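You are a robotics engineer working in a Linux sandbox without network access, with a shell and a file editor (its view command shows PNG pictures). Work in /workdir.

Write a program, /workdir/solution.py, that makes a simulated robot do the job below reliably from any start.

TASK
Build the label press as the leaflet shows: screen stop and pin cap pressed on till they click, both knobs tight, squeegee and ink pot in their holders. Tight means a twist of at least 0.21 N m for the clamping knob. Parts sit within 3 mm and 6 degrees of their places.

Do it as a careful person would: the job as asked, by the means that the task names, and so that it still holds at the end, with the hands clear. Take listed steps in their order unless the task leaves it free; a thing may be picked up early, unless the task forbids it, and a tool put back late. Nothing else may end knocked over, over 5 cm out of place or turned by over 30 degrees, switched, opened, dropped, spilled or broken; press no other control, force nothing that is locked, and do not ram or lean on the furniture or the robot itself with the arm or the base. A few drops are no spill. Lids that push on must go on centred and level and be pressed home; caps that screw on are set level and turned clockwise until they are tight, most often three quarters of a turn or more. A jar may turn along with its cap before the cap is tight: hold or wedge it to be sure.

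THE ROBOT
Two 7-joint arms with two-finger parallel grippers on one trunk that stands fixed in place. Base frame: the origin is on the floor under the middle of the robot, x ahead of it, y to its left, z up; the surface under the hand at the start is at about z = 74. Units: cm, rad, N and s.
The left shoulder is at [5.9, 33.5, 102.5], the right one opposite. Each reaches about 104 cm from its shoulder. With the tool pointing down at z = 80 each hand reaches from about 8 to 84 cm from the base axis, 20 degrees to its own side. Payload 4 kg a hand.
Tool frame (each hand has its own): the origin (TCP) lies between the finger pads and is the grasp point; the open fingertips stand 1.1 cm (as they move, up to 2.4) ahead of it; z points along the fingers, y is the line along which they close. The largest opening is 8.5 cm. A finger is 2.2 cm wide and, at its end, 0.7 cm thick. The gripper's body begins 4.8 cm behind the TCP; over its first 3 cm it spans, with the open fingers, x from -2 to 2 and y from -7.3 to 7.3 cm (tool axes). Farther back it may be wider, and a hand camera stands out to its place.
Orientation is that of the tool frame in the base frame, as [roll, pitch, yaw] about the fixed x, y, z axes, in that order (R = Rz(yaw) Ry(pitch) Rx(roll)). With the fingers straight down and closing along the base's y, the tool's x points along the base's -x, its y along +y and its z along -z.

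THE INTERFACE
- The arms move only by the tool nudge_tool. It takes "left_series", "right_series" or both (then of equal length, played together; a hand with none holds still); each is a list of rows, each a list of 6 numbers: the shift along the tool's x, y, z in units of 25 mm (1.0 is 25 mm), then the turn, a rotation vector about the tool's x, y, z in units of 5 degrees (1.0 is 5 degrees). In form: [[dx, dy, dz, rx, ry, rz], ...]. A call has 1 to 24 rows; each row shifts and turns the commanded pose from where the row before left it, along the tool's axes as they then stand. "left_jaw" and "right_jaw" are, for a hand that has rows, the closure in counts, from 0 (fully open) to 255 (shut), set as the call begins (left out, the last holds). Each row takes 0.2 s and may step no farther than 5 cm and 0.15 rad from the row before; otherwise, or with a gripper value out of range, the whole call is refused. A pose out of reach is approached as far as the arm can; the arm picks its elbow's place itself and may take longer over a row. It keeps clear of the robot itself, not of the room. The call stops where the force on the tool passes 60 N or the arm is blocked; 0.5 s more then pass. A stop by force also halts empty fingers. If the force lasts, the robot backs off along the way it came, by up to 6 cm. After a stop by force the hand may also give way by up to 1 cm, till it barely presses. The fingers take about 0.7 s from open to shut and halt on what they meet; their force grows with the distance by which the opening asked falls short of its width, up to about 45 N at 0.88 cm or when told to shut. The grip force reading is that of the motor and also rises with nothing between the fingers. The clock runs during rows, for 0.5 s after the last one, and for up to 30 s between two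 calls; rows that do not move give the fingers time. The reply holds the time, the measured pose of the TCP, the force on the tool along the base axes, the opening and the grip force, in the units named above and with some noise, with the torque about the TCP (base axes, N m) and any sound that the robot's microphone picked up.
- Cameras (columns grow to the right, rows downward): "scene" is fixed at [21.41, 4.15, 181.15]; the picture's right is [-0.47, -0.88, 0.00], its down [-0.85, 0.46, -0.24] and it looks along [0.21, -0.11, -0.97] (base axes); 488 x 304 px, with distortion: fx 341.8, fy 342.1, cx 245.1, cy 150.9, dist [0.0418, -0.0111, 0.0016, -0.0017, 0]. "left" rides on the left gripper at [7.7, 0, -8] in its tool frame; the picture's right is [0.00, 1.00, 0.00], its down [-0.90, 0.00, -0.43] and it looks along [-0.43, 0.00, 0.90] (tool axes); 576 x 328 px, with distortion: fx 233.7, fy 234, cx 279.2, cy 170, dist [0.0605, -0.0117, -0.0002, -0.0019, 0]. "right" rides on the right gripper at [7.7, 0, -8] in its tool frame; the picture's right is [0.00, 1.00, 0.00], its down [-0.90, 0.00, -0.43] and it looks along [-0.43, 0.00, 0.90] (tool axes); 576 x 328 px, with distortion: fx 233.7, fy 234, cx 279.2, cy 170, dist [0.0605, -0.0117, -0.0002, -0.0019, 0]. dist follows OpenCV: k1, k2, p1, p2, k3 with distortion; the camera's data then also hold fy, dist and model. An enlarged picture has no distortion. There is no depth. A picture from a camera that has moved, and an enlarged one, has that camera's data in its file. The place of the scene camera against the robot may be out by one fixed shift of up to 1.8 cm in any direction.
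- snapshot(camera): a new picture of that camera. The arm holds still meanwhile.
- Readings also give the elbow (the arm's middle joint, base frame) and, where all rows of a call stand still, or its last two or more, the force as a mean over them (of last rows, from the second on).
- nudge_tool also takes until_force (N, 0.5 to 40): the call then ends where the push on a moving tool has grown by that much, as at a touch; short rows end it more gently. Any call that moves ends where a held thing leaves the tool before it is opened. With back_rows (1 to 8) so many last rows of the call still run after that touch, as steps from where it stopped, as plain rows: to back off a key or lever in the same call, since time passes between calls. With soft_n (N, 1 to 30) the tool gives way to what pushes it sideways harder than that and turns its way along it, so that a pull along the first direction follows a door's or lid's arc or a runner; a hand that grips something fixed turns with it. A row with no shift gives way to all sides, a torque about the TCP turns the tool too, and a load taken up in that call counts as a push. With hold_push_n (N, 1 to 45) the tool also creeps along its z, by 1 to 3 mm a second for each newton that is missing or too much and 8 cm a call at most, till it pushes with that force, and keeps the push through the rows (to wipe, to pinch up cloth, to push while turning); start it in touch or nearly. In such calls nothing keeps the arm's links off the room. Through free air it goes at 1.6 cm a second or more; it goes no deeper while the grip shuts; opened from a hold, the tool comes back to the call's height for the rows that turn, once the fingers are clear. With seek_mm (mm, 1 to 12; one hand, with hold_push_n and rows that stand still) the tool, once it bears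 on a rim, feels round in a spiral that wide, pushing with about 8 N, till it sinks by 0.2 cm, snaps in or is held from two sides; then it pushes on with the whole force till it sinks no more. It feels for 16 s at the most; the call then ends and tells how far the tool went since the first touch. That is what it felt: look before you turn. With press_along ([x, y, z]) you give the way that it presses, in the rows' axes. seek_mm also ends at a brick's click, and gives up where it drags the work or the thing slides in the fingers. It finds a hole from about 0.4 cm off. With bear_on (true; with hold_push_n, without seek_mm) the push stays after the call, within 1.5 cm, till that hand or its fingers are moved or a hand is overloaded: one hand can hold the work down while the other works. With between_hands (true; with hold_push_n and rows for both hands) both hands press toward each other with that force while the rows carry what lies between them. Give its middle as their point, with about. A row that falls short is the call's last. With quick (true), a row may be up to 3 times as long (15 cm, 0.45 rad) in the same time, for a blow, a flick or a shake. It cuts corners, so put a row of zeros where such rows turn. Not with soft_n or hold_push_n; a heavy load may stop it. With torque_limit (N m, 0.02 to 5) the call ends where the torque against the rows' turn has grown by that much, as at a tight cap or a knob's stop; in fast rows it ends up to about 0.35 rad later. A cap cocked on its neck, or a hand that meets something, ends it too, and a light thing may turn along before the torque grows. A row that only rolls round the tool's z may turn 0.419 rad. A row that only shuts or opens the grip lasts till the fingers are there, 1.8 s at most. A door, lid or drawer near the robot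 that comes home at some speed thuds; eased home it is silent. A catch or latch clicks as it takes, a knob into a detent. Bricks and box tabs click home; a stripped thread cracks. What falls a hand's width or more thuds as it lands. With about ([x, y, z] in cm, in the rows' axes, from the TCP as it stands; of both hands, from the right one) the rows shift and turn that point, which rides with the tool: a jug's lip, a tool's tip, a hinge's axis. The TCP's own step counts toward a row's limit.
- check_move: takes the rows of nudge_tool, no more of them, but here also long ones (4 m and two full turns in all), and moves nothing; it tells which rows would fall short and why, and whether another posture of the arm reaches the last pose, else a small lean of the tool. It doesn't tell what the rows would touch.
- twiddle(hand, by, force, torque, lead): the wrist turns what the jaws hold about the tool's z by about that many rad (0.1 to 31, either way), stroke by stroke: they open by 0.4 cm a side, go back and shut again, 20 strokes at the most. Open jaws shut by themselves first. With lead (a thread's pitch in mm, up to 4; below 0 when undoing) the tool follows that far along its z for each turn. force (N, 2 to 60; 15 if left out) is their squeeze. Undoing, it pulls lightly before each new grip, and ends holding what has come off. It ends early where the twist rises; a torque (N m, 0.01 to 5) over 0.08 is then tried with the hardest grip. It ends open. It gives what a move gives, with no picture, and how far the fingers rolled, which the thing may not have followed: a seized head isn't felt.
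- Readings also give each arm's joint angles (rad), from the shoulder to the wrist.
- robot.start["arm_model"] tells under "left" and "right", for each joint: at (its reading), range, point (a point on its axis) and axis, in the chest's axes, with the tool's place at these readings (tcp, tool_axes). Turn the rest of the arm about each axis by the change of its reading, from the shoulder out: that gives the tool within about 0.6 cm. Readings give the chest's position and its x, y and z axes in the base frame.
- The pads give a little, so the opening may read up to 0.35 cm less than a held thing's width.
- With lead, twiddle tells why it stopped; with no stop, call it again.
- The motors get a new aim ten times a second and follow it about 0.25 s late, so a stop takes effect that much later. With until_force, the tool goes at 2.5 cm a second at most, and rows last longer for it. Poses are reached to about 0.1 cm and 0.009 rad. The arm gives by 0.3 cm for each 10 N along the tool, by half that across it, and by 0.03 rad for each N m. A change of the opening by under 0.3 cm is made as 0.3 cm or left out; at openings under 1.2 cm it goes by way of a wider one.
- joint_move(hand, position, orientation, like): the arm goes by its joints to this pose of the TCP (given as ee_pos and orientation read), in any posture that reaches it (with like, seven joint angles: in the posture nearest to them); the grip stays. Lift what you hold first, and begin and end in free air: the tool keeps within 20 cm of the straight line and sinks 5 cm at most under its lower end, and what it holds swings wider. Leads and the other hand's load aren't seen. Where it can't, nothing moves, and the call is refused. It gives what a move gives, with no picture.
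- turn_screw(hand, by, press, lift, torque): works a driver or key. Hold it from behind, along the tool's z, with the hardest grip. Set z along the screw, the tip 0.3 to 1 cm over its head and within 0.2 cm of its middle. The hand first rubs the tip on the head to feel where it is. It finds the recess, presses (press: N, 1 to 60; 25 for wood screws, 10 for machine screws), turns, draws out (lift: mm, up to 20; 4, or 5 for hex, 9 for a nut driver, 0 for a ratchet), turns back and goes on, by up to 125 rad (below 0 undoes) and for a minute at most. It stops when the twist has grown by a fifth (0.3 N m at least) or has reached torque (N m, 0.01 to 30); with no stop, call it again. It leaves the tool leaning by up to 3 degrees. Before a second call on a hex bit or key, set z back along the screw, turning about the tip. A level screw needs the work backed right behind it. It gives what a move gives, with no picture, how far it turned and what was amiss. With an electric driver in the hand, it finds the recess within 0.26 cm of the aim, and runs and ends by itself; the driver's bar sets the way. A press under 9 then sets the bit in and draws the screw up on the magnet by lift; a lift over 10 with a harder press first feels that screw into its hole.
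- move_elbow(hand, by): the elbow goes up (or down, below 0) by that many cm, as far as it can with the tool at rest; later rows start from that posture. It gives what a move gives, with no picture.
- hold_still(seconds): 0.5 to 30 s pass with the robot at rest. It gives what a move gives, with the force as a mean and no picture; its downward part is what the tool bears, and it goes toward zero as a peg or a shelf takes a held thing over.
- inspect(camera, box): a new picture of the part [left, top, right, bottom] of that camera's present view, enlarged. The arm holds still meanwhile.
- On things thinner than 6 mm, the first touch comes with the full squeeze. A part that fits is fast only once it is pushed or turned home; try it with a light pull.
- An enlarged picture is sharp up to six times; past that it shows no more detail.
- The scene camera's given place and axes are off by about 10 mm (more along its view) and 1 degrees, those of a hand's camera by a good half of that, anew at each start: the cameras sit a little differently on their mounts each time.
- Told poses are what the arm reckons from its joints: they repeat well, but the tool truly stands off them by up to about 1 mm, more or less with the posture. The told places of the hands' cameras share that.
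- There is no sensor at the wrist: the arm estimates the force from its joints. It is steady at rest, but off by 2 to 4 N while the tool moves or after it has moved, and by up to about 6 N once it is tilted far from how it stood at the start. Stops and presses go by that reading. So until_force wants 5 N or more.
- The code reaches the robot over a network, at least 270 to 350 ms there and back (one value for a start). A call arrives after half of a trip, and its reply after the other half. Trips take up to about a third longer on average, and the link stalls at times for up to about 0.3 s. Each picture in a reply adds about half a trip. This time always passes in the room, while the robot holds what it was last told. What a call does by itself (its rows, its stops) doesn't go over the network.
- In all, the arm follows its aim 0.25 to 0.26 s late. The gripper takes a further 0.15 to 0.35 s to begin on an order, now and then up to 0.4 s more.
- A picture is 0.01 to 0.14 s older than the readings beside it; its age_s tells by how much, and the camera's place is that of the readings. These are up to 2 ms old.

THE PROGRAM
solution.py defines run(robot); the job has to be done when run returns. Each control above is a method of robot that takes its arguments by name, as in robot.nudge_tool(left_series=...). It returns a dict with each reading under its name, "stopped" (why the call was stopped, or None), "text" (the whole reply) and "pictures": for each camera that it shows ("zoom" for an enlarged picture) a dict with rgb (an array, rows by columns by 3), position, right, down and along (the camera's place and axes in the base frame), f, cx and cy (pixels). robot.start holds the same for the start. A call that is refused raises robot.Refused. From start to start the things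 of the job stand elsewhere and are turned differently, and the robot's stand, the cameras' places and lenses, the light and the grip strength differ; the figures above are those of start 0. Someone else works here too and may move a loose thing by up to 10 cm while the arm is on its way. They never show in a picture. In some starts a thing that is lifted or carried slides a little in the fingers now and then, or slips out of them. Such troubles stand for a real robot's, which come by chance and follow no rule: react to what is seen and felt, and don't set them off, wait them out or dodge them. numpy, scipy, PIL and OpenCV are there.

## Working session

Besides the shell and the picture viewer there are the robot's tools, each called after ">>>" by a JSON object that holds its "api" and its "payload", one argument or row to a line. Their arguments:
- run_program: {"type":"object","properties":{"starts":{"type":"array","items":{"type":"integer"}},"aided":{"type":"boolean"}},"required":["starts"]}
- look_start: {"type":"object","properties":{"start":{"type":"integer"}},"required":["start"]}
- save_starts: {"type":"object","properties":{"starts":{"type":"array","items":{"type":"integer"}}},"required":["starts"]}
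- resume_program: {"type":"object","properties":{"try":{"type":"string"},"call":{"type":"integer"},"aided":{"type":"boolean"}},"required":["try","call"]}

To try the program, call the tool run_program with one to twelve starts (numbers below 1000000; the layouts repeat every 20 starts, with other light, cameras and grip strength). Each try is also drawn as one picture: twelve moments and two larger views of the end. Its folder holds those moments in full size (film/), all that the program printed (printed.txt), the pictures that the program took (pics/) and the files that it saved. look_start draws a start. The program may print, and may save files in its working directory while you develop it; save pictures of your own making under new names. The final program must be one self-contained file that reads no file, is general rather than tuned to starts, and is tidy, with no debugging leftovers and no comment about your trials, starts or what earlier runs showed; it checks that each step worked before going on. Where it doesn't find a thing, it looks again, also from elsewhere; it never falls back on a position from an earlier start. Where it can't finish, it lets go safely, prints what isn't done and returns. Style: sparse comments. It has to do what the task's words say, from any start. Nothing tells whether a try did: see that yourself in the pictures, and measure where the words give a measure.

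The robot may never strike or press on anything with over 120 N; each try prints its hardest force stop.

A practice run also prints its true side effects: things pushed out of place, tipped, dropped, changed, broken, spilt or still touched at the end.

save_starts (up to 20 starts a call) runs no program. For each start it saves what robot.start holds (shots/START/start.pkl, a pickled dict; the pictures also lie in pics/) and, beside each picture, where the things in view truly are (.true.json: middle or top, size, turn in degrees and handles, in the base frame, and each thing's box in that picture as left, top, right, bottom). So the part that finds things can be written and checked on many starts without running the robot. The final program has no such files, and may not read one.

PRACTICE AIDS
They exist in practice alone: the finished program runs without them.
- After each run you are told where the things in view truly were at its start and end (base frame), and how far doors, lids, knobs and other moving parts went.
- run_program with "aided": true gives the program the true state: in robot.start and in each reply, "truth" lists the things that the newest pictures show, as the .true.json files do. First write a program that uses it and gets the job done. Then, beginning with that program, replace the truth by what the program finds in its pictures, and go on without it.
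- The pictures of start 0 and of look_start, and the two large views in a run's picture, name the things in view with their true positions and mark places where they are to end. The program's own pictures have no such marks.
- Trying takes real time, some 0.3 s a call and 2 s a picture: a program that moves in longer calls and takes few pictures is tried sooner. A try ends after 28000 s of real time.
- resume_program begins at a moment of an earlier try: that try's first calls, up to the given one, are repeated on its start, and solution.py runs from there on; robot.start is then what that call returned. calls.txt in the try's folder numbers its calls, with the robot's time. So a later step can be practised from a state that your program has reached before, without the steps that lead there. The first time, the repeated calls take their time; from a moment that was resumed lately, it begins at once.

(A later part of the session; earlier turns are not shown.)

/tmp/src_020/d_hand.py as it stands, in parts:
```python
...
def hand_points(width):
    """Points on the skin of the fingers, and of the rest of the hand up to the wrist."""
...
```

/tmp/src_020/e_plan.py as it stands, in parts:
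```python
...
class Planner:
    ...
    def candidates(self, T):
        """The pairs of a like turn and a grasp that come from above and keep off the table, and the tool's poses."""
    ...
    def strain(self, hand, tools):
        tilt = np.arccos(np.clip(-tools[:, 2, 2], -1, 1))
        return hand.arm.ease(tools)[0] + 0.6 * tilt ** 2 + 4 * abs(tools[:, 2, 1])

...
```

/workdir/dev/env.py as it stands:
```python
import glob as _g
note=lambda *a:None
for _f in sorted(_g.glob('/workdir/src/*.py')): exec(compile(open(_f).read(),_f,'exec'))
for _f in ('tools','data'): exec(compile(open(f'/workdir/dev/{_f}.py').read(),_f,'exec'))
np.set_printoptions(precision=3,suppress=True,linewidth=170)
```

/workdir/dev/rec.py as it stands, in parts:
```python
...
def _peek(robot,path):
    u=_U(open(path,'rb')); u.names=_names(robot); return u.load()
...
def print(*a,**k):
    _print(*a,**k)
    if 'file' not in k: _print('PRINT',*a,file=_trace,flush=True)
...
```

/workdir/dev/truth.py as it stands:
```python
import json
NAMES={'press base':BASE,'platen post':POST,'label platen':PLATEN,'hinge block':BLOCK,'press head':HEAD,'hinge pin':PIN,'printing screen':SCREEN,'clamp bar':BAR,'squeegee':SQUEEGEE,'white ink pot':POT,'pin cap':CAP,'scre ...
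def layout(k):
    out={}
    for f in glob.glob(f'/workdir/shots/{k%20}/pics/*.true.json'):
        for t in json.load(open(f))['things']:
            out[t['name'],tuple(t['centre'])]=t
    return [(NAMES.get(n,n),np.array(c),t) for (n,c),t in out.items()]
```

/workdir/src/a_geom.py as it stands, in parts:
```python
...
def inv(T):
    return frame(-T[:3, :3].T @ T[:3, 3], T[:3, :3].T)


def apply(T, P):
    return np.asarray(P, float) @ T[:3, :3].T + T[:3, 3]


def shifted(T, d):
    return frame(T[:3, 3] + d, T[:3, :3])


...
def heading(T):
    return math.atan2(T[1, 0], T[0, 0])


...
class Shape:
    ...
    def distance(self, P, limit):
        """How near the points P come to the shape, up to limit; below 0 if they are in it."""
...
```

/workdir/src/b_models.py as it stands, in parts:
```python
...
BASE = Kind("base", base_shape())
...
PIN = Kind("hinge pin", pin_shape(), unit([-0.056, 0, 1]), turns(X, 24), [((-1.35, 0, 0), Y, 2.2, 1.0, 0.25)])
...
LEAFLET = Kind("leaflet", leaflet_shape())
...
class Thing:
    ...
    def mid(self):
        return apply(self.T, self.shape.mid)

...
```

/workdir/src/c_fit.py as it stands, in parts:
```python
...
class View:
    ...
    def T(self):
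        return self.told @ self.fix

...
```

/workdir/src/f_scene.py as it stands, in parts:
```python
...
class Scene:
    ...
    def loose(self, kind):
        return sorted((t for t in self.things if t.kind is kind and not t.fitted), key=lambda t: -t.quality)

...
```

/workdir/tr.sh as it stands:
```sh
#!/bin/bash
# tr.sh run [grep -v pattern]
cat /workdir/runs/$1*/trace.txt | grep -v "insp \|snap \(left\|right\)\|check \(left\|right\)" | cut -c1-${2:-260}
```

```bash
cd /workdir; cat src/c_fit.py; cat dev/rec.py; cat /tmp/v.py
```

```text
# ---------------------------------------------------------------- fitting shapes to pictures

class View:
    """One picture as a pinhole image. fix is the camera's true place against its told one."""

    def __init__(self, pic, fix=None, tint=None):
        self.K = np.array([[pic["f"], 0, pic["cx"]], [0, pic.get("fy", pic["f"]), pic["cy"]], [0, 0, 1.0]])
        self.rgb = np.ascontiguousarray(pic["rgb"])
        h, w = self.rgb.shape[:2]
        self.valid = np.ones((h, w), bool)
        if pic.get("dist") is not None:
            u, v = cv2.initUndistortRectifyMap(self.K, np.array(pic["dist"], float), None, self.K, (w, h), cv2.CV_32F)
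            self.rgb = cv2.remap(self.rgb, u, v, cv2.INTER_CUBIC, borderMode=cv2.BORDER_REPLICATE)
            self.valid = (u > 2) & (u < w - 3) & (v > 2) & (v < h - 3)
        axes = np.c_[pic["right"], pic["down"], pic["along"]]
        self.told = frame(pic["position"], Rotation.from_matrix(axes).as_matrix())
        self.fix = np.eye(4) if fix is None else fix
        self.tint, self.mount, self.fingers = tint, np.eye(4), []
        self.develop()

    def develop(self):
        self.f, (self.h, self.w) = self.K[0, 0], self.rgb.shape[:2]
        light = np.log(cv2.GaussianBlur(self.rgb.astype(np.float32), (0, 0), 0.7) + 30)
        grey = light.mean(2, keepdims=True)
        self.image = np.ascontiguousarray(0.58 * grey + 1.5 * (light - grey))

    def coarse(self, point, density):
        """The same view, shrunk to about so many pixels a cm at this point."""
        view = copy.copy(self)
        s = min(1.0, density * apply(inv(self.T), point)[2] / self.f)
        size = round(self.w * s), round(self.h * s)
        sx, sy = size[0] / self.w, size[1] / self.h
        view.K = np.array([[sx, 0, sx / 2 - 0.5], [0, sy, sy / 2 - 0.5], [0, 0, 1]]) @ self.K
        view.rgb = cv2.resize(self.rgb, size, interpolation=cv2.INTER_AREA)
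        view.valid = cv2.resize(np.uint8(self.valid), size, interpolation=cv2.INTER_NEAREST) > 0
        view.develop()
        gx, gy = (cv2.Sobel(view.image, -1, *d, scale=1 / 8) for d in ((1, 0), (0, 1)))
        g = np.array([((gx * math.cos(a) + gy * math.sin(a)) ** 2).sum(2) for a in np.arange(8) * math.pi / 8])
        view.edges = g / (g + 0.035 ** 2) * (g / (g + np.roll(g, 4, 0) + 1e-9)) ** 2
        return view

    def slide(self, shape, T, reach, others=()):
        """For each shift of up to reach pixels, how much of the shape's edges the coarse picture shows; and their sum."""
        k = self.visible(shape, T, others, 260)
        _, uv, normal = self.lines(shape, T, k)
        way = np.round(np.arctan2(normal[:, 1], normal[:, 0]) * 8 / math.pi).astype(int) % 8
        edges = np.pad(self.edges, ((0, 0), (reach, reach), (reach, reach)), constant_values=0.1)
        windows = np.lib.stride_tricks.sliding_window_view(edges, (2 * reach + 1,) * 2, (1, 2))
        weights = self.weights(shape, T, k)
        return np.tensordot(weights, windows[(way, *self.cells(uv))], 1), weights.sum() + 1e-6

    @property
    def T(self):
        return self.told @ self.fix

    @property
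    def tool(self):
        return self.told @ inv(self.mount)

    @property
    def screens(self):
        return [(shape, self.tool) for shape in self.fingers]

    @property
    def eye(self):
        return self.T[:3, 3]

    def pixels(self, P):
        C = apply(inv(self.T), P)
        return (C / np.maximum(C[..., 2:], 1e-3)) @ self.K[:2].T

    def cells(self, uv):
        return (np.clip(uv[..., 1] + 0.5, 0, self.h - 1).astype(int), np.clip(uv[..., 0] + 0.5, 0, self.w - 1).astype(int))

    def inside(self, uv):
        return ((uv > 3) & (uv < (self.w - 4, self.h - 4))).all(-1) & self.valid[self.cells(uv)]

    def on_level(self, uv, z):
        uv = np.asarray(uv, float)
        d = np.concatenate([uv, np.ones(uv.shape[:-1] + (1,))], -1) @ np.linalg.inv(self.K).T @ self.T[:3, :3].T
        return self.eye + d * ((z - self.eye[2]) / np.minimum(d[..., 2], -1e-3))[..., None]

    def open_to(self, P, others=()):
        free = self.inside(self.pixels(P))
        for shape, T in [*self.screens, *others]:
            k = np.flatnonzero(free)
            free[k] = ~shape.hides(apply(inv(T), P[k]), apply(inv(T), self.eye), 0.05)
        return free

    def visible(self, shape, T, others=(), most=700):
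        eye = apply(inv(T), self.eye)
        k = shape.facing(eye)
        k = k[self.open_to(apply(T, shape.P[k]), others)]
        k = k[~shape.hides(shape.P[k], eye)]
        return k[np.linspace(0, len(k) - 1, most).astype(int)] if len(k) > most else k

    def lines(self, shape, T, k):
        """Where the edge points k fall in the picture, and the normals of their edges there."""
        P = apply(T, shape.P[k])
        uv = self.pixels(P)
        along = unit(self.pixels(P + 0.01 * shape.tangent[k] @ T[:3, :3].T) - uv)
        return P, uv, np.c_[-along[:, 1], along[:, 0]]

    def weights(self, shape, T, k):
        """An edge counts for less where it is foreshortened."""
        ray = unit(apply(inv(T), self.eye) - shape.P[k])
        return shape.weight[k] * np.linalg.norm(np.cross(ray, shape.tangent[k]), axis=1)

    def steps(self, uv, normal, reach):
        """The strength of the picture's edges along each normal, from -reach to reach pixels."""
        s = np.arange(-reach - 1, reach + 2, dtype=np.float32)
        total = 0
        for side in (-2.0, 0.0, 2.0):
            at = (uv + side * np.c_[normal[:, 1], -normal[:, 0]])[:, None] + s[:, None] * normal[:, None]
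            total = total + cv2.remap(self.image, at.astype(np.float32), None, cv2.INTER_LINEAR,
                                      borderMode=cv2.BORDER_REPLICATE)
        return np.linalg.norm(total[:, 2:] - total[:, :-2], axis=2) / 6

    def match(self, uv, normal, spread):
        """For each point the offset to the likeliest edge near it, and how clear that edge is."""
        reach = int(min(2.5 * spread.max() + 2, 45))
        g = self.steps(uv, normal, reach)
        a, b, c = g[:, :-2], g[:, 1:-1], g[:, 2:]
        s = np.arange(1 - reach, reach)
        clear = np.where((b > a) & (b >= c), b * b / (b * b + EDGE ** 2), 0)
        k = (clear * (b + 0.01) ** 0.3 * np.exp(-0.5 * (s / spread[:, None]) ** 2)).argmax(1)
        i = np.arange(len(k))
        a, b, c = a[i, k], b[i, k], c[i, k]
        return s[k] + 0.5 * (a - c) / np.minimum(a - 2 * b + c, -1e-9) * (clear[i, k] > 0), clear[i, k]

    def pull(self, shape, T, k, spread, aim=None):
        """Residuals in cm, their weights, and how they change as the shape or the camera moves."""
        P, uv, normal = self.lines(shape, T, k)
        C = apply(inv(self.T), P)
        scale = self.f / C[:, 2]
        spread = np.maximum(spread * scale, 0.9)
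        offset, clear = self.match(uv, normal, spread) if aim is None else (((aim - uv) * normal).sum(1), 1)
        g = np.c_[normal, -(normal * C[:, :2]).sum(1) / C[:, 2]]
        world = g @ self.T[:3, :3].T
        near = 1 / (1 + (offset / (0.7 * spread)) ** 2) ** 2
        return (offset / scale, self.weights(shape, T, k) * clear * near, np.c_[world, np.cross(P - T[:3, 3], world)],
                -np.c_[g, np.cross(C, g)])


EDGE = 0.014
POINT_ERROR = 0.06
SWELL = 0.03  # how far outlines may seem to stand out, or in, as a whole
FINE = 0.12, 0.08, 0.05, 0.04, 0.03, 0.03
FLAT = np.array([2.0, 2.0, 0.02, 0.002, 0.002, 0.5])
LYING = np.array([2.0, 2.0, 0.05, 0.05, 0.05, 0.5])
ADRIFT = np.array([0.5, 0.5, 0.5, 0.2, 0.2, 0.2])


class Fit:
    def __init__(self, T, support, count, sigma):
        self.T, self.support, self.count, self.sigma = T, support, count, sigma


def refine(shape, T0, views, prior=FLAT, spreads=(0.3, 0.2, 0.12, 0.07, 0.04, 0.03, 0.03), others=(), start=None,
           about=None):
    """The pose near T0 at which the shape's edges lie on those of the pictures; prior holds in the frame about."""
    T = T0 if start is None else start
    about = frame(apply(T0, shape.mid)) if about is None else about
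    B = np.kron(np.eye(2), about[:3, :3].T)
    B[:3, 3:] = about[:3, :3].T @ np.cross(np.eye(3), about[:3, 3] - T0[:3, 3]).T
    stiff = B.T @ np.diag(1 / np.square(prior)) @ B
    seen = None
    for n, spread in enumerate(spreads):
        if n % 3 == 0:
            seen = [v.visible(shape, T, others) for v in views]
        H, b, got, total = np.pad(stiff, (0, 1)), np.r_[stiff @ gap(T, T0), 0], 0.0, 1e-6
        H[6, 6] = 1 / SWELL ** 2
        for v, k in zip(views, seen):
            if len(k) > 3:
                r, w, J, _ = v.pull(shape, T, k, spread)
                got, total = got + w.sum(), total + v.weights(shape, T, k).sum()
                J = np.c_[J, shape.outward(k, apply(inv(T), v.eye), J[:, :3] @ T[:3, :3])]
                w = w / max(POINT_ERROR, spread) ** 2
                H, b = H + J.T @ (J * w[:, None]), b + J.T @ (w * r)
        T = nudged(T, np.linalg.solve(H, b)[:6])
    return Fit(T, got / total, total, np.sqrt(np.diag(np.linalg.inv(H))))


def snap(shape, T, view, reach=2.5, depths=(0,), turns=(0,), density=5, others=(), level=False):
    """The pose within reach of T, across the view or on its level, at which the edges agree best."""
    mid = apply(T, shape.mid)
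    small = view.coarse(mid, density)
    scale = small.f / apply(inv(view.T), mid)[2]
    n, best = math.ceil(reach * scale), (-1, T)
    for depth, turn in itertools.product(depths, turns):
        P = frame(mid + unit(mid - view.eye) * depth, rot(Z * turn)) @ shifted(T, -mid)
        score, total = small.slide(shape, P, n, others)
        v, u = np.unravel_index(score.argmax(), score.shape)
        if score[v, u] / total > best[0]:
            shift = view.T[:3, :2] @ (u - n, v - n) / scale
            best = score[v, u] / total, shifted(P, view.on_level(view.pixels(mid + shift), mid[2]) - mid if level else shift)
    return best[1]


def best_of(shape, poses, middle, views, others=(), density=10, penalties=0):
    """Of these poses, all much like middle, the one whose edges the pictures show best."""
    score, total = 0, 1e-6
    for view in views:
        small = view.coarse(apply(middle, shape.mid), density)
        k = small.visible(shape, middle, others, 200)
        uv, ahead = (small.pixels(P @ poses[:, :3, :3].transpose(0, 2, 1) + poses[:, None, :3, 3])
                     for P in (shape.P[k], shape.P[k] + 0.01 * shape.tangent[k]))
        way = np.round(np.arctan2(*(ahead - uv).T[::-1]).T * 8 / math.pi + 4).astype(int) % 8
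        weights = small.weights(shape, middle, k)
        score = score + np.where(small.inside(uv), small.edges[(way, *small.cells(uv))], 0.1) @ weights
        total += weights.sum()
    return poses[(score / total - penalties).argmax()]


def settle(shape, T, views, prior, reach, others=(), about=None, turns=(np.eye(4),)):
    """Refines from T, and from the best of the shifts along T's axes that reach lists, and takes the better."""
    shifts = np.array(list(itertools.product(*reach)))
    poses = T @ (np.array([frame(shift) for shift in shifts]) @ np.array(turns)[:, None]).reshape(-1, 4, 4)
    found = best_of(shape, poses, T, views, others, 10, np.tile(0.06 * np.linalg.norm(shifts, axis=1), len(turns)))
    stay, moved = (refine(shape, frame(T[:3, 3], P[:3, :3]), views, prior, (0.15, *FINE), others, P, about) for P in (T, found))
    return moved if moved.support > stay.support + 0.03 else stay


def span(reach, step=0.1):
    return np.arange(-round(reach / step), round(reach / step) + 1) * step


def calibrate(shape, T, views):
    """Moves the views' common fix and the shape together until all the views agree."""
    fix = views[0].fix
    loose = np.array([1, 1, 1, 0.03, 0.03, 0.03])
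    alone = [refine(shape, snap(shape, T, v, 3, np.arange(-2, 2.1, 0.5), np.radians([-1.5, 0, 1.5])), [v], loose,
                    np.geomspace(0.35, 0.05, 15)) for v in views]
    seen = [v.visible(shape, fit.T) for v, fit in zip(views, alone)]
    aims = [v.pixels(apply(fit.T, shape.P[k])) for v, k, fit in zip(views, seen, alone)]
    stiff = np.diag(1 / np.square([9, 9, 0.5, 0.003, 0.003, 9, 0.6, 0.6, 0.6, 0.012, 0.012, 0.012]))
    for spread in (9, 9, *np.geomspace(0.12, 0.04, 9)):
        level = frame([*T[:2, 3], TABLE], rot(Z * heading(T)))
        H, b, got, total = stiff.copy(), stiff @ np.r_[gap(T, level), -gap(np.eye(4), fix)], 0.0, 1e-6
        for v, k, aim, fit in zip(views, seen, aims, alone):
            if len(k) > 3:
                r, w, J, Jc = v.pull(shape, T, k, spread, aim if spread > 1 else None)
                got, total = got + w.sum(), total + v.weights(shape, T, k).sum()
                J, w = np.c_[J, Jc], w / POINT_ERROR ** 2 * (fit.support ** 4 if spread > 1 else 1)
                H, b = H + J.T @ (J * w[:, None]), b + J.T @ (w * r)
        d = np.linalg.solve(H, b)
        T = nudged(T, d[:6])
        fix[:] = fix @ frame(d[6:9], rot(d[9:]))
    return Fit(T, got / total, total, np.sqrt(np.diag(np.linalg.inv(H))))


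# ---- development recorder
import pickle as _pickle, time as _time, traceback as _tb
np.set_printoptions(precision=3,suppress=True,linewidth=200)
_trace=open('trace.txt','w'); _job=[None]; _rec=[None]
import re as _re
def note(*a):
    print(_re.sub(r' +',' ',_re.sub(r'np.float(64|32)\(([^)]*)\)|array',r'\2',' '.join(map(str,a)))),file=_trace,flush=True)
class Rec:
    def __init__(s,robot):
        s._r=robot; s.start=robot.start; s.Refused=robot.Refused; s.log=[('start',{},s._strip(robot.start))]; s.n=0; s.t0=_time.time(); s.wait=0; s.now=robot.start['t']; s.marks={}
    def _strip(s,rep):
        rep=dict(rep)
        rep['pictures']={c:{**p,'rgb':cv2.imencode('.png',p['rgb'])[1]} for c,p in rep.get('pictures',{}).items()}
        return rep
    def __getattr__(s,name):
        f=getattr(s._r,name)
        def g(**kw):
            t=_time.time()
            try: rep=f(**kw)
            except s.Refused as e:
                s.log.append((name,kw,str(e))); note('   # REFUSED',name,e); raise
            s.wait+=_time.time()-t
            s.n+=1; s.log.append((name,kw,s._strip(rep))); s.now=rep.get('t',s.now)
            show(s.n,name,kw,rep)
            j=_job[0]
            if j is not None and name in('inspect','snapshot'):
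                s.marks[len(s.log)-1]=dict(n=s.n,things=[(t.name,t.T.copy(),t.fitted) for t in j.things],fix={h.name:h.fix.copy() for h in j.hands},tint={h.name:h.tint for h in j.hands},offset={h.name:h.offset.copy() for h in j.hands},held={h.name:(h.held.name,h.grip.copy()) for h in j.hands if h.held},mount={h.name:h.mount for h in j.hands},level=j.level,top=j.top)
            return rep
        return g
    def save(s):
        _pickle.dump(s.log,open('log.pkl','wb')); _pickle.dump(s.marks,open('marks.pkl','wb')); print('# real %.0f s, waiting %.0f s; robot %.0f s'%(_time.time()-s.t0,s.wait,s.now))
def show(n,name,kw,rep):
    if name=='check_move':
        if 'short' in rep['text']: note('   #',n,'check',rep['text'][:260])
        return
    if name in('inspect','snapshot'): note('   #',n,name[:4],kw.get('camera'),kw.get('box','')); return
    hs=[h for h in('left','right') if h+'_series' in kw or kw.get('hand')==h]
    o={k:(np.round(v,2).tolist() if not isinstance(v,(str,bool)) else v) for k,v in kw.items() if 'series' not in k and k not in('hand','like','position','orientation')}
    known=('t:','left_','right_','chest','left joints','right joints')
    extra=[l for l in rep['text'].split('\n') if not l.startswith(known)]
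    extra=[_re.sub(r'; the commanded pose now lies.*','',_re.sub(r'(left|right) joints allow.*','',l)).replace('the force on the tool changed by as much as was asked','TOUCH') for l in extra]
    note('   #',n,rep['t'],name[:5],*[f"{h[0]}{len(kw.get(h+'_series',[]))} {rep[h+'_ee_pos']} F{rep[h+'_force']} w{rep[h+'_opening']}" for h in hs],o or '',' | '.join(extra)[:400])
import os as _os
_named={}
def _names(robot):
    d={'robot':robot}
    for k,v in list(globals().items()):
        if isinstance(v,Kind): d['K'+k]=v; d['S'+k]=v.shape
        if isinstance(v,type) and v.__module__==Kind.__module__: d['C'+v.__name__]=v
    return d
class _P(_pickle.Pickler):
    def persistent_id(s,o): return s.ids.get(id(o))
class _U(_pickle.Unpickler):
    def persistent_load(s,k): return s.names[k]
def checkpoint(job):
    r=_rec[0]; note('CHECKPOINT',r.n)
    with open('state_%d.pkl'%r.n,'wb') as f:
        p=_P(f); p.ids={id(v):k for k,v in _names(job.robot).items()}
        firsts=[h.first for h in job.hands]
        for h in job.hands: h.first=None
        p.dump(job)
        for h,v in zip(job.hands,firsts): h.first=v
def _peek(robot,path):
    u=_U(open(path,'rb')); u.names=_names(robot); return u.load()
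def _load(robot,path):
    u=_U(open(path,'rb')); u.names=_names(robot); job=u.load(); job.state.update(robot.start); _job[0]=job
    
    for h in job.hands: h.mean=h.told; h.usual=getattr(h,'usual',np.zeros(3))
    job.upset=job.upset if isinstance(job.upset,dict) else {k:job.base.mid for k in job.upset}
    job.failures=getattr(job,"failures",[])
    for t in job.things: t.doubtful=getattr(t,"doubtful",False)
    job.snaps=getattr(job,'snaps',0); job.surveyed=getattr(job,'surveyed',True)
    fresh=seats()
    for a,b in zip(fresh,job.seats): a.thing=b.thing; a.done=getattr(b,"done",b.thing is not None)
    job.seats=fresh
    _rec[0].n=int(path.split('_')[-1][:-4]); return job
_print=print
def print(*a,**k):
    _print(*a,**k)
    if 'file' not in k: _print('PRINT',*a,file=_trace,flush=True)
_init=Scene.__init__
def _init2(s,robot):
    _init(s,robot); _job[0]=s
Scene.__init__=_init2
_run=run
def run(robot):
    r=_rec[0]=Rec(robot)
    global Job,real
    if 'RESUME' in globals() and robot.start['t']>0:
        import glob
        def fits(f):
            try: j=_peek(r,f)
            except Exception: return False
            return all(norm(np.subtract(j.state[k],robot.start[k]))<0.08 for k in('left_ee_pos','right_ee_pos')) and abs(j.state['t']-robot.start['t'])<8
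        path=next(f for f in sorted(glob.glob('/workdir/runs/*/state_*.pkl'),reverse=True) if fits(f)); note('RESUMED',path)
        job=_load(r,path); real=Job; Job=lambda robot:job
        if 'AFTER' in globals(): AFTER(job)
    try: _run(r)
    except Exception: print(_tb.format_exc())
    finally:
        try: _report(r)
        except Exception: print(_tb.format_exc())
        r.save()
_NAMES={'press base':BASE,'platen post':POST,'label platen':PLATEN,'hinge block':BLOCK,'press head':HEAD,'hinge pin':PIN,'printing screen':SCREEN,'clamp bar':BAR,'squeegee':SQUEEGEE,'white ink pot':POT,'pin cap':CAP,'screen stop':STOP,'clamping knob':KNOB,'leaflet':LEAFLET}
def _truth(rep):
    t=rep.get('truth'); t=t.get('things',t) if isinstance(t,dict) else t
    if isinstance(t,dict): t=sum((v['things'] if isinstance(v,dict) else v for v in t.values()),[])
    return t
def _report(r):
    j=_job[0]
    if not r.start.get('truth') or j.base is None: return
    t=_truth(r.snapshot(camera='scene')); b=next(x for x in t if x['name']=='press base'); R=j.base.T[:3,:3]; out=[]; worst=0
    for s in j.seats:
        want=apply(s.place,s.kind.shape.mid)-(0,0,3.3)
        c=[((np.array(x['centre'])-b['centre'])@R-want,x) for x in t if _NAMES.get(x['name']) is s.kind]
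        if not c: out.append(s.kind.name+' unseen'); continue
        d,x=min(c,key=lambda p:norm(p[0])); worst=max(worst,norm(d)); tilt=x['tilt']%90; tilt=min(tilt,90-tilt); dy=0 if s.free else (x['yaw']-b['yaw']+45)%90-45
        note('TRUE',s.kind.name,d.round(2),tilt,dy)
        if norm(d)>0.22 or tilt>3 or abs(dy)>3: out.append('%s %s t%d y%d'%(s.kind.name,d.round(2),tilt,dy))
    print('# worst %.2f'%worst,'; '.join(out))
exec(open('dev/env.py').read())
R=Run(sys.argv[1]); ns=[int(a) for a in sys.argv[4:]]
if not ns or ns[0]<0: ns=sorted(R.by)[ns[0]:]
save('a.png',[overlay(R.view(n),float(sys.argv[3]),1.2) for n in ns],int(sys.argv[2]),1,[str(n) for n in ns])
```

```bash
cd /workdir; ./tr.sh 021_start112 100 | grep -c . ; grep -n "insp\|snap " runs/021_start112/trace.txt | sed -n '20,50p' | cut -c1-60 | tr '\n' ';'; python3 /tmp/v.py 021_start112 2 1.0 171 186
```

```text
392
74: # 110 insp left [181, 260, 287, 320];76: # 111 insp left [304, 155, 400, 209];78: # 112 insp left [248, 199, 344, 254];83: # 117 snap left ;84: # 118 insp left [147, 21, 279, 96];86: # 119 insp left [136, 112, 261, 183];88: # 120 insp left [319, 114, 415, 169];90: # 121 insp left [107, 122, 208, 179];92: # 122 insp left [461, 157, 557, 212];98: # 130 snap right ;99: # 131 insp right [378, 127, 529, 213];101: # 132 insp right [322, 162, 418, 217];104: # 133 insp right [336, 128, 432, 182];108: # 138 snap right ;111: # 143 snap right ;112: # 144 insp right [189, 103, 407, 227];114: # 145 insp right [88, 146, 184, 201];118: # 150 snap right ;122: # 155 snap right ;127: # 162 snap left ;128: # 163 insp left [198, 141, 354, 230];136: # 171 insp left [176, 76, 374, 189];145: # 178 insp left [175, 76, 372, 189];155: # 186 insp left [179, 136, 370, 245];164: # 193 insp left [179, 136, 369, 244];173: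 # 200 insp left [174, 76, 372, 189];182: # 207 insp left [175, 77, 371, 189];191: # 214 insp left [179, 136, 370, 245];198: # 220 insp left [156, 126, 388, 258];203: # 226 snap left ;204: # 227 insp left [111, 72, 436, 257];
```

View /workdir/view/a.png

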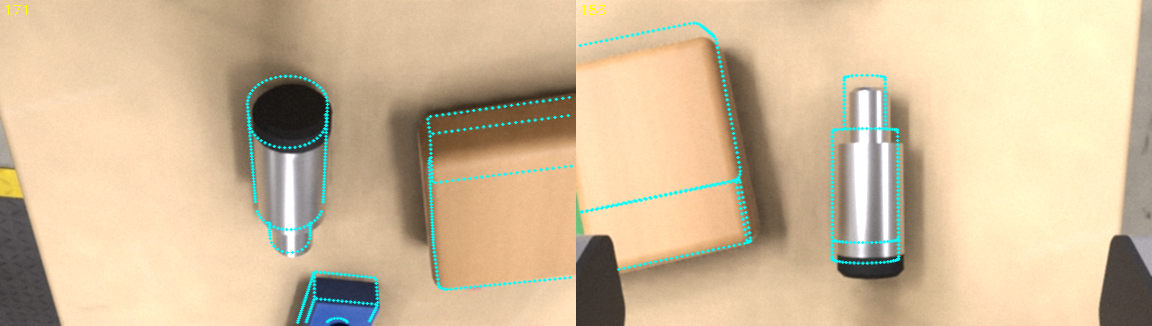

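```bash
cd /workdir; cat dev/env.py; ls dev; cat > /tmp/t_pin.py <<'EOF'
exec(open('dev/env.py').read())
import pickle
exec(open('dev/rec.py').read().split("_print=print")[0].replace("open('trace.txt','w')","sys.stdout"))
class FakeRobot: pass
job=_peek(FakeRobot(),'runs/021_start112/state_350.pkl')
print(job.base.T.round(2), math.degrees(heading(job.base.T)))
for t in job.things: print(t.name,t.mid.round(1),round(math.degrees(heading(t.T))),t.fitted)
seat=job.seat(PIN)
goal, way = job.goal(seat), job.way(seat)
backs = seat.depth + 2, seat.depth / 2 + 0.5, seat.drop
W=[shifted(goal, -way * backs[0] + Z * 3), *(shifted(goal, -way * back) for back in backs)]
pl=Planner(job,job.loose(PIN)[0])
for hand in job.hands:
    i,j,tools=pl.candidates(W[-1])
    moves=[T@inv(W[-1]) for T in W]
    st=np.array([pl.strain(hand,m@tools) for m in moves])
    print(hand.name,len(tools),np.isfinite(st).sum(1),np.isfinite(st.max(0)).sum())
    ok=np.flatnonzero(np.isfinite(st.max(0)))
    for m in moves:
        print([ (t.name, sum(t.shape.distance(apply(inv(t.T)@m@tools[k],np.vstack(hand_points(2.9))),0.5)<0.4 for k in ok)) for t in job.things if t.kind is not PIN and any(t.shape.distance(apply(inv(t.T)@m@tools[k],np.vstack(hand_points(2.9))),0.5)<0.4 for k in ok)])
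EOF
python3 /tmp/t_pin.py
```

```text
import glob as _g
note=lambda *a:None
for _f in sorted(_g.glob('/workdir/src/*.py')): exec(compile(open(_f).read(),_f,'exec'))
for _f in ('tools','data'): exec(compile(open(f'/workdir/dev/{_f}.py').read(),_f,'exec'))
np.set_printoptions(precision=3,suppress=True,linewidth=170)
base.pkl
data.py
drop.py
env.py
fix0.pkl
goto0.py
kin0.py
lib0.py
m_base.py
m_parts.py
ortho.py
prep.pkl
prep.py
rec.py
t_id2.py
t_ident.py
tools.py
truth.py
x_scan.py
x_survey.py
[[ -0.99   0.15   0.    44.5 ]
 [ -0.15  -0.99   0.   -16.52]
 [  0.     0.     1.    73.85]
 [  0.     0.     0.     1.  ]] -171.17400980354202
base [ 44.5 -16.5  77.2] -171 False
leaflet [73.6 -6.9 87. ] -89 False
cradle [51.4 14.  75.2] -91 False
hinge pin [51.3 13.3 76.3] -91 False
ink pot [33.9 21.7 75.8] -1 False
squeegee [33.5 31.7 74.8] 13 False
stand [34.9  1.9 74.8] 0 False
knob [ 27.4 -21.   75. ] 63 False
press head [ 53.9 -48.1  75.5] 120 False
pin cap [ 50.6 -35.   74.9] -105 False
knob [ 56.5 -37.   75. ] 1 False
screen [ 31.7 -60.8  74.5] -159 False
clamp bar [23.1 36.2 74.4] -2 False
screen stop [42.9 -5.9 77.3] 99 True
platen post [ 44.  -13.4  76.7] -171 True
platen [ 44.  -13.4  78.6] -171 True
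hinge block [ 51.4 -26.1  78.4] 9 True
hinge block [ 40.8 -27.7  78.4] -171 True
left 432 [ 76  80 128 144] 76
[('leaflet', np.int64(76)), ('hinge block', np.int64(4))]
[('leaflet', np.int64(76)), ('hinge block', np.int64(16))]
[('base', np.int64(20)), ('hinge block', np.int64(8))]
[('base', np.int64(22)), ('hinge block', np.int64(76)), ('hinge block', np.int64(46))]
right 432 [240 240 294 240] 144
[('leaflet', np.int64(144))]
[('leaflet', np.int64(144))]
[]
[('hinge block', np.int64(144))]
```

View /workdir/runs/021_start112/film.png

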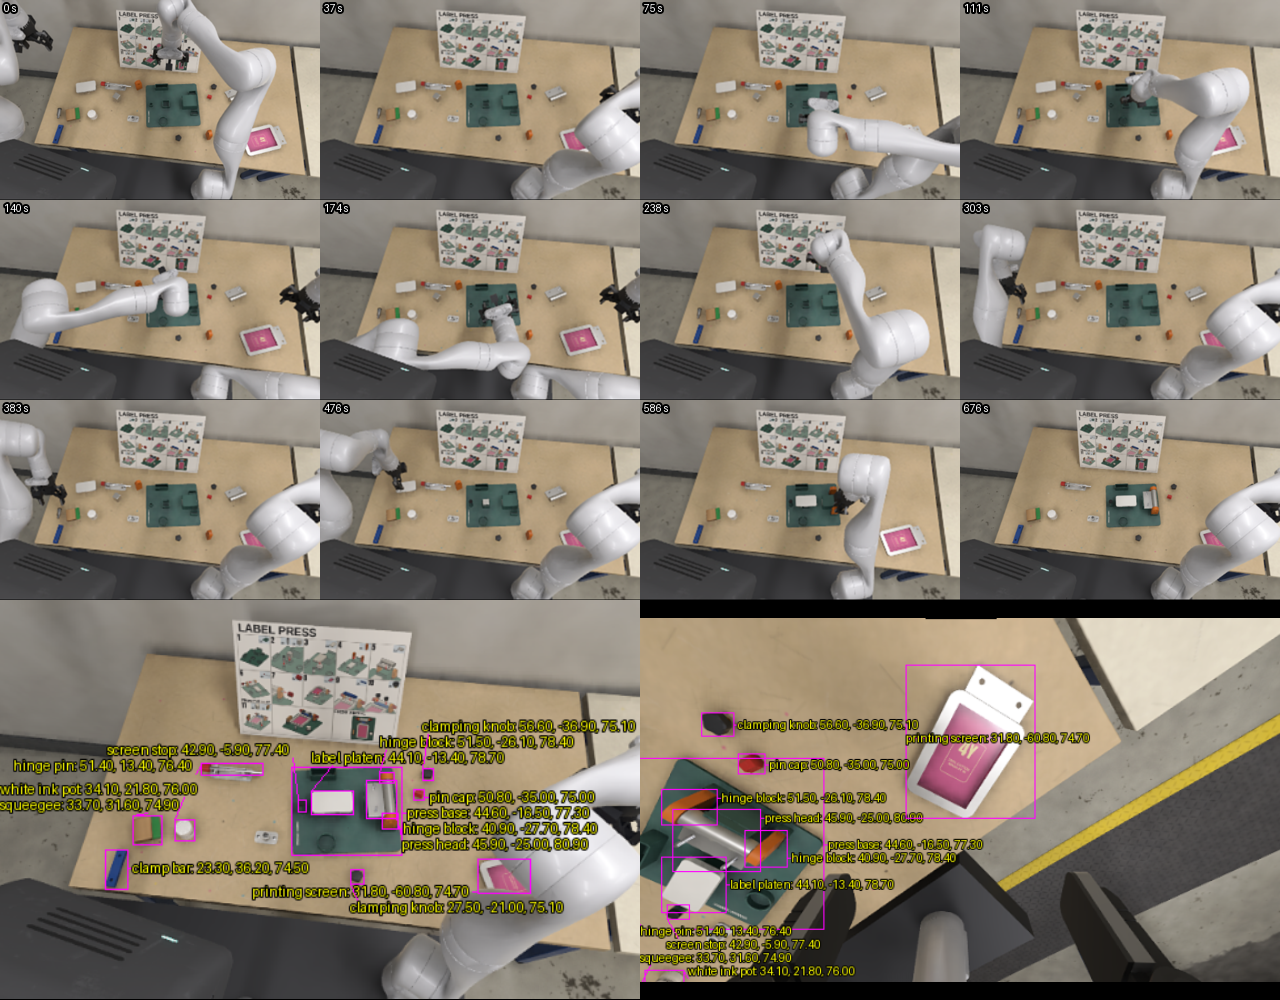

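```bash
cd /workdir; ./tr.sh 021_start114 200 | awk '/plan pin cap/&&!f{f=1} f' | head -60; python3 - <<'EOF'
exec(open('dev/env.py').read()); exec(open('dev/truth.py').read())
for k in range(20):
    L=layout(k)
    print(k,[(n,np.round(v['centre'][:2],0),v['yaw']) for n,v in (L.items() if isinstance(L,dict) else [(x['name'],x) for x in L]) if 'leaflet' in n or 'base' in n])
EOF
```

```text
plan pin cap [ 0 52] [80 16] [inf 0.5]
 # 398 643.1 nudge r24 [43.9, -41.89, 84.58] F[-0.2, 0.4, 0.9] w8.53 {'right_jaw': 0} 
 # 399 644.1 nudge r1 [43.84, -41.95, 83.74] F[0.9, 0.5, 0.8] w8.53 {'right_jaw': 0} 
relook pin cap [ 0.12 0.11 0. -0. 0. -0. ] 0.56 0.61
mouth 0.04 1.05 -0.53
PRINT the pin cap lies otherwise than was thought
plan pin cap [ 0 52] [80 16] [inf 0.5]
 # 403 651.2 nudge r24 [44.05, -41.53, 83.7] F[-0.7, 1.6, -0.5] w8.53 {'right_jaw': 0} 
relook pin cap [-0.05 -0.25 0. 0. -0. 0. ] 0.55 0.49
mouth 0.04 0.41 -0.53
 # 406 653.5 nudge r3 [44.04, -41.77, 79.88] F[-0.3, 0.7, -1.4] w4.73 {'right_jaw': 114} 
 # 407 655.6 nudge r1 [44.11, -41.81, 76.7] F[-1.7, -0.5, -0.9] w4.73 {'until_force': 9} 
 # 408 657.9 nudge r1 [44.13, -41.82, 76.74] F[-1.4, -0.8, -1.0] w2.29 {'right_jaw': 255} 
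 # 409 659.3 nudge r3 [44.13, -41.82, 78.76] F[-0.3, 0.8, -1.1] w2.29 
 # 410 660.9 nudge r3 [44.16, -41.83, 83.78] F[-0.7, -0.3, -1.4] w2.29 
regard pin cap (([-0.09, 0.06, -0.04, -0. , -0.01, -0. ]), 0.56, 0.66) (([ 0.01, 0.05, -0.16, 0. , 0.01, -0. ]), 0.52, 0.61)
 # 413 664.7 nudge r10 [28.85, -31.61, 82.25] F[-0.8, 0.1, -1.9] w2.29 
PRINT the fingers can't get there to push
CHECKPOINT 414
 # 415 667.4 nudge r4 [28.89, -31.6, 86.19] F[-0.6, 1.0, -1.1] w2.29 {'until_force': 15} 
 # 417 670.2 nudge r7 [49.0, -44.01, 79.76] F[-1.2, 0.0, 0.3] w2.29 
regard pin cap (([ 0.01, 0.01, -0.02, 0. , 0.02, -0. ]), 0.71, 0.83) (([ 0.02, 0.01, -0.03, 0. , 0.02, -0. ]), 0.71, 0.83)
 # 420 672.4 nudge r2 [49.07, -43.93, 77.59] F[-1.5, 0.2, -0.3] w2.29 
 # 421 674.6 nudge r5 [49.07, -44.01, 76.74] F[-0.8, 0.3, 1.3] w2.29 {'until_force': 6} stopped in row 5 (right hand): TOUCH
 # 422 676.0 nudge r1 [49.07, -44.02, 76.73] F[-0.8, 0.4, 0.7] w3.48 {'right_jaw': 152} 
 # 423 677.2 nudge r2 [49.02, -44.02, 78.73] F[-1.3, -0.2, -0.8] w3.48 
 # 424 678.7 nudge r3 [48.99, -44.02, 83.7] F[-1.5, 0.9, -1.3] w3.48 
plan pin cap [ 0 60] [80 16] [inf 0.5]
 # 426 681.2 nudge r3 [48.99, -44.03, 83.72] F[-2.3, 0.6, 1.6] w8.53 {'right_jaw': 0} 
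relook pin cap [ 0.03 -0.01 0. 0. -0. 0. ] 0.53 0.51
mouth 0.04 0.48 -0.52
 # 429 683.6 nudge r3 [49.04, -44.05, 79.92] F[-1.8, -1.2, -0.5] w4.73 {'right_jaw': 114} 
 # 430 685.6 nudge r1 [49.01, -44.02, 76.7] F[0.0, -0.1, -1.0] w4.73 {'until_force': 9} 
 # 431 687.8 nudge r1 [48.98, -44.06, 76.73] F[-0.7, -0.3, -0.2] w2.29 {'right_jaw': 255} 
 # 432 689.1 nudge r3 [48.95, -44.07, 78.75] F[-0.2, 0.5, -1.4] w2.29 
 # 433 690.6 nudge r3 [48.96, -44.1, 83.74] F[-0.5, -0.3, -1.3] w2.29 
regard pin cap (([-0.05, 0.05, -0.02, -0. , -0.03, -0. ]), 0.6, 0.73) (([-0.02, 0.05, -0.06, -0. , 0.02, 0. ]), 0.65, 0.78)
 # 436 694.6 nudge r7 [28.89, -31.65, 82.37] F[-1.5, 0.2, 0.4] w2.29 
PRINT the fingers can't get there to push
CHECKPOINT 437
 # 438 697.3 nudge r5 [28.84, -31.64, 86.4] F[-1.4, -0.4, -1.0] w2.29 {'until_force': 15} 
 # 440 700.9 nudge r7 [48.94, -43.98, 79.79] F[-1.3, 0.3, 0.1] w2.29 
regard pin cap (([-0.01, 0.01, 0. , -0. , -0.01, 0. ]), 0.57, 0.7) (([-0.09, 0.02, 0.09, -0. , 0.04, -0. ]), 0.34, 0.46)
 # 443 703.2 nudge r2 [48.95, -43.89, 77.69] F[-0.7, 0.7, 0.1] w2.29 
 # 444 705.0 nudge r5 [48.98, -43.92, 76.76] F[-0.4, -0.5, 3.1] w2.29 {'until_force': 6} 
 # 445 706.4 nudge r1 [48.95, -43.92, 76.61] F[-0.8, -0.4, -1.5] w3.48 {'right_jaw': 152} 
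 # 446 707.7 nudge r2 [48.94, -43.94, 78.49] F[-0.7, 0.0, -0.9] w3.48 
 # 447 708.9 nudge r2 [48.88, -43.96, 83.44] F[0.4, 0.3, -0.6] w3.48 
hint [ 48.8 -44. 74.9]
 # 450 711.6 nudge r6 [45.4, -44.05, 97.32] F[0.6, 0.0, -1.8] w8.53 {'right_jaw': 0} 
found pin cap [ 49.03 -43.95 74.91] 180 [ 0. -0. 1.] 1.43
 truth [49.0, -43.9, 75.0] 0.0 90 err [ 0.03 -0.05 -0.09]
 # 455 715.1 nudge r3 [47.56, -43.56, 86.33] F[-0.4, -0.3, -0.7] w8.53 {'right_jaw': 0} 
 # 459 719.5 nudge r11 [44.39, -50.81, 82.89] F[0.5, -1.4, 1.8] w8.53 {'right_jaw': 0} 
 # 460 721.7 move_ r0 [44.41, -50.78, 82.99] F[0.2, -2.9, 2.0] w8.53 {'by': 8.32} 
 # 464 728.2 nudge r21 [48.28, -37.4, 84.25] F[-1.1, 0.8, -2.1] w8.53 {'right_jaw': 0} 
 # 465 730.9 move_ r0 [48.3, -37.39, 84.25] F[0.4, 0.0, -1.8] w8.53 {'by': 14.04} 
 # 468 735.0 nudge r9 [33.89, -59.98, 106.03] F[-0.2, -0.1, 0.5] w8.53 
 # 470 741.0 joint l0 [46.42, -39.27, 100.97] F[-0.6, -1.2, -0.5] w8.53 
 # 472 743.1 nudge l4 [46.4, -39.14, 85.15] F[-0.4, 0.1, -1.0] w8.53 {'left_jaw': 0} Traceback (most recent call last):
  File "<stdin>", line 4, in <module>
TypeError: tuple indices must be integers or slices, not str
```

```bash
cd /workdir; grep -n "insp\|snap \|relook platen\|found press" runs/021_start113/trace.txt | awk -F: '$1>230 && $1<290' | cut -c1-90
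```

```text
231: # 243 insp left [221, 107, 317, 162]
233: # 247 snap left 
234: # 248 insp left [286, 118, 382, 173]
237: # 253 snap left 
242: # 261 snap right 
243: # 262 insp right [77, 118, 173, 173]
246: # 267 snap right 
249: # 272 snap right 
252: # 277 snap right 
258: # 285 snap left 
259: # 286 insp left [239, 142, 335, 196]
261: # 290 snap left 
262: # 291 insp left [183, 33, 279, 88]
264: # 295 snap left 
266: # 299 snap left 
267: # 300 insp left [452, 44, 548, 99]
269: # 304 snap left 
271: # 308 snap left 
275: # 315 snap right 
280: # 323 snap right 
282: # 327 snap right 
283: # 328 insp right [218, 114, 445, 243]
285: # 332 snap right 
287: # 336 snap right 
```

```bash
cd /workdir; grep -n -B3 -A3 "relook platen \[" runs/021_start113/trace.txt | cut -c1-120; cat dev/truth.py | head -30; python3 - <<'EOF'
exec(open('dev/env.py').read()); exec(open('dev/truth.py').read())
L=layout(12); print(type(L), str(L)[:400])
EOF
```

```text
219-plan platen [48 48] [68 48] [0. 0.]
220- # 234 426.5 nudge l7 [52.98, 4.29, 83.48] F[-0.9, -0.6, 1.2] w8.5 {'left_jaw': 0} 
221- # 236 insp left [117, 73, 435, 255]
222:relook platen [ 0.07 0.09 0. 0. -0. 0. ] 0.12 0.99
223- # 237 snap left 
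224- # 238 insp left [107, 68, 448, 262]
225-found press head [52.44 4.48 75.59] -167 [0. 0. 1.] 0.97
import json
NAMES={'press base':BASE,'platen post':POST,'label platen':PLATEN,'hinge block':BLOCK,'press head':HEAD,'hinge pin':PIN,'printing screen':SCREEN,'clamp bar':BAR,'squeegee':SQUEEGEE,'white ink pot':POT,'pin cap':CAP,'screen stop':STOP,'clamping knob':KNOB,'leaflet':LEAFLET}
def layout(k):
    out={}
    for f in glob.glob(f'/workdir/shots/{k%20}/pics/*.true.json'):
        for t in json.load(open(f))['things']:
            out[t['name'],tuple(t['centre'])]=t
    return [(NAMES.get(n,n),np.array(c),t) for (n,c),t in out.items()]
<class 'list'> [(<__main__.Kind object at 0x7fb0ba3eb8c0>, array([ 44.6, -16.5,  77.3]), {'name': 'press base', 'centre': [44.6, -16.5, 77.3], 'size': [23.0, 26.6, 6.6], 'yaw': -171.0, 'tilt': 0, 'foot_top_z': [74.0, 80.6], 'box': [-34, 83, -6, 131]}), (<__main__.Kind object at 0x7fb0b9d56850>, array([44.8, 11.7, 76. ]), {'name': 'platen post', 'centre': [44.8, 11.7, 76.0], 'size': [3.0, 3.0, 4.0], 'yaw': 64.0, 
```

```bash
cd /workdir; python3 - <<'EOF'
exec(open('dev/env.py').read()); exec(open('dev/truth.py').read())
for k in range(20):
    print(k,[(t['name'][:5],c[:2].round(0).tolist(),t['yaw']) for kind,c,t in layout(k) if kind in (BASE,LEAFLET)])
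EOF
python3 /tmp/v.py 021_start113 2 1.0 236 238
```

```text
0 [('press', [50.0, -18.0], -96.0), ('leafl', [85.0, -3.0], -96.0)]
1 [('press', [37.0, -20.0], -90.0), ('leafl', [74.0, -9.0], -86.0)]
2 [('press', [49.0, -23.0], 90.0), ('leafl', [76.0, -15.0], -94.0)]
3 [('press', [55.0, -18.0], 97.0)]
4 [('press', [44.0, -19.0], -92.0), ('leafl', [84.0, -21.0], -96.0)]
5 [('press', [34.0, -29.0], -94.0), ('leafl', [74.0, -36.0], -82.0)]
6 [('press', [38.0, -26.0], -90.0), ('leafl', [74.0, -33.0], -95.0)]
7 [('press', [42.0, -18.0], -97.0), ('leafl', [79.0, -14.0], -93.0)]
8 [('press', [36.0, -22.0], -87.0), ('leafl', [70.0, -32.0], -89.0)]
9 [('press', [38.0, -21.0], -90.0), ('leafl', [72.0, -19.0], -88.0)]
10 [('press', [39.0, -28.0], -89.0), ('leafl', [75.0, -25.0], -93.0)]
11 [('press', [46.0, -19.0], -86.0)]
12 [('press', [45.0, -16.0], -171.0), ('leafl', [74.0, -7.0], -89.0)]
13 [('press', [48.0, -20.0], -92.0), ('leafl', [83.0, -26.0], -94.0)]
14 [('press', [40.0, -21.0], 179.0), ('leafl', [79.0, -12.0], -85.0)]
15 [('press', [40.0, -22.0], -91.0), ('leafl', [78.0, -9.0], -84.0)]
16 [('press', [42.0, -21.0], -90.0), ('leafl', [80.0, -18.0], -94.0)]
17 [('press', [41.0, -13.0], -89.0), ('leafl', [75.0, -3.0], -86.0)]
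18 [('press', [44.0, -21.0], -89.0), ('leafl', [75.0, -20.0], -91.0)]
19 [('press', [38.0, -17.0], -96.0), ('leafl', [70.0, -18.0], -89.0)]
```

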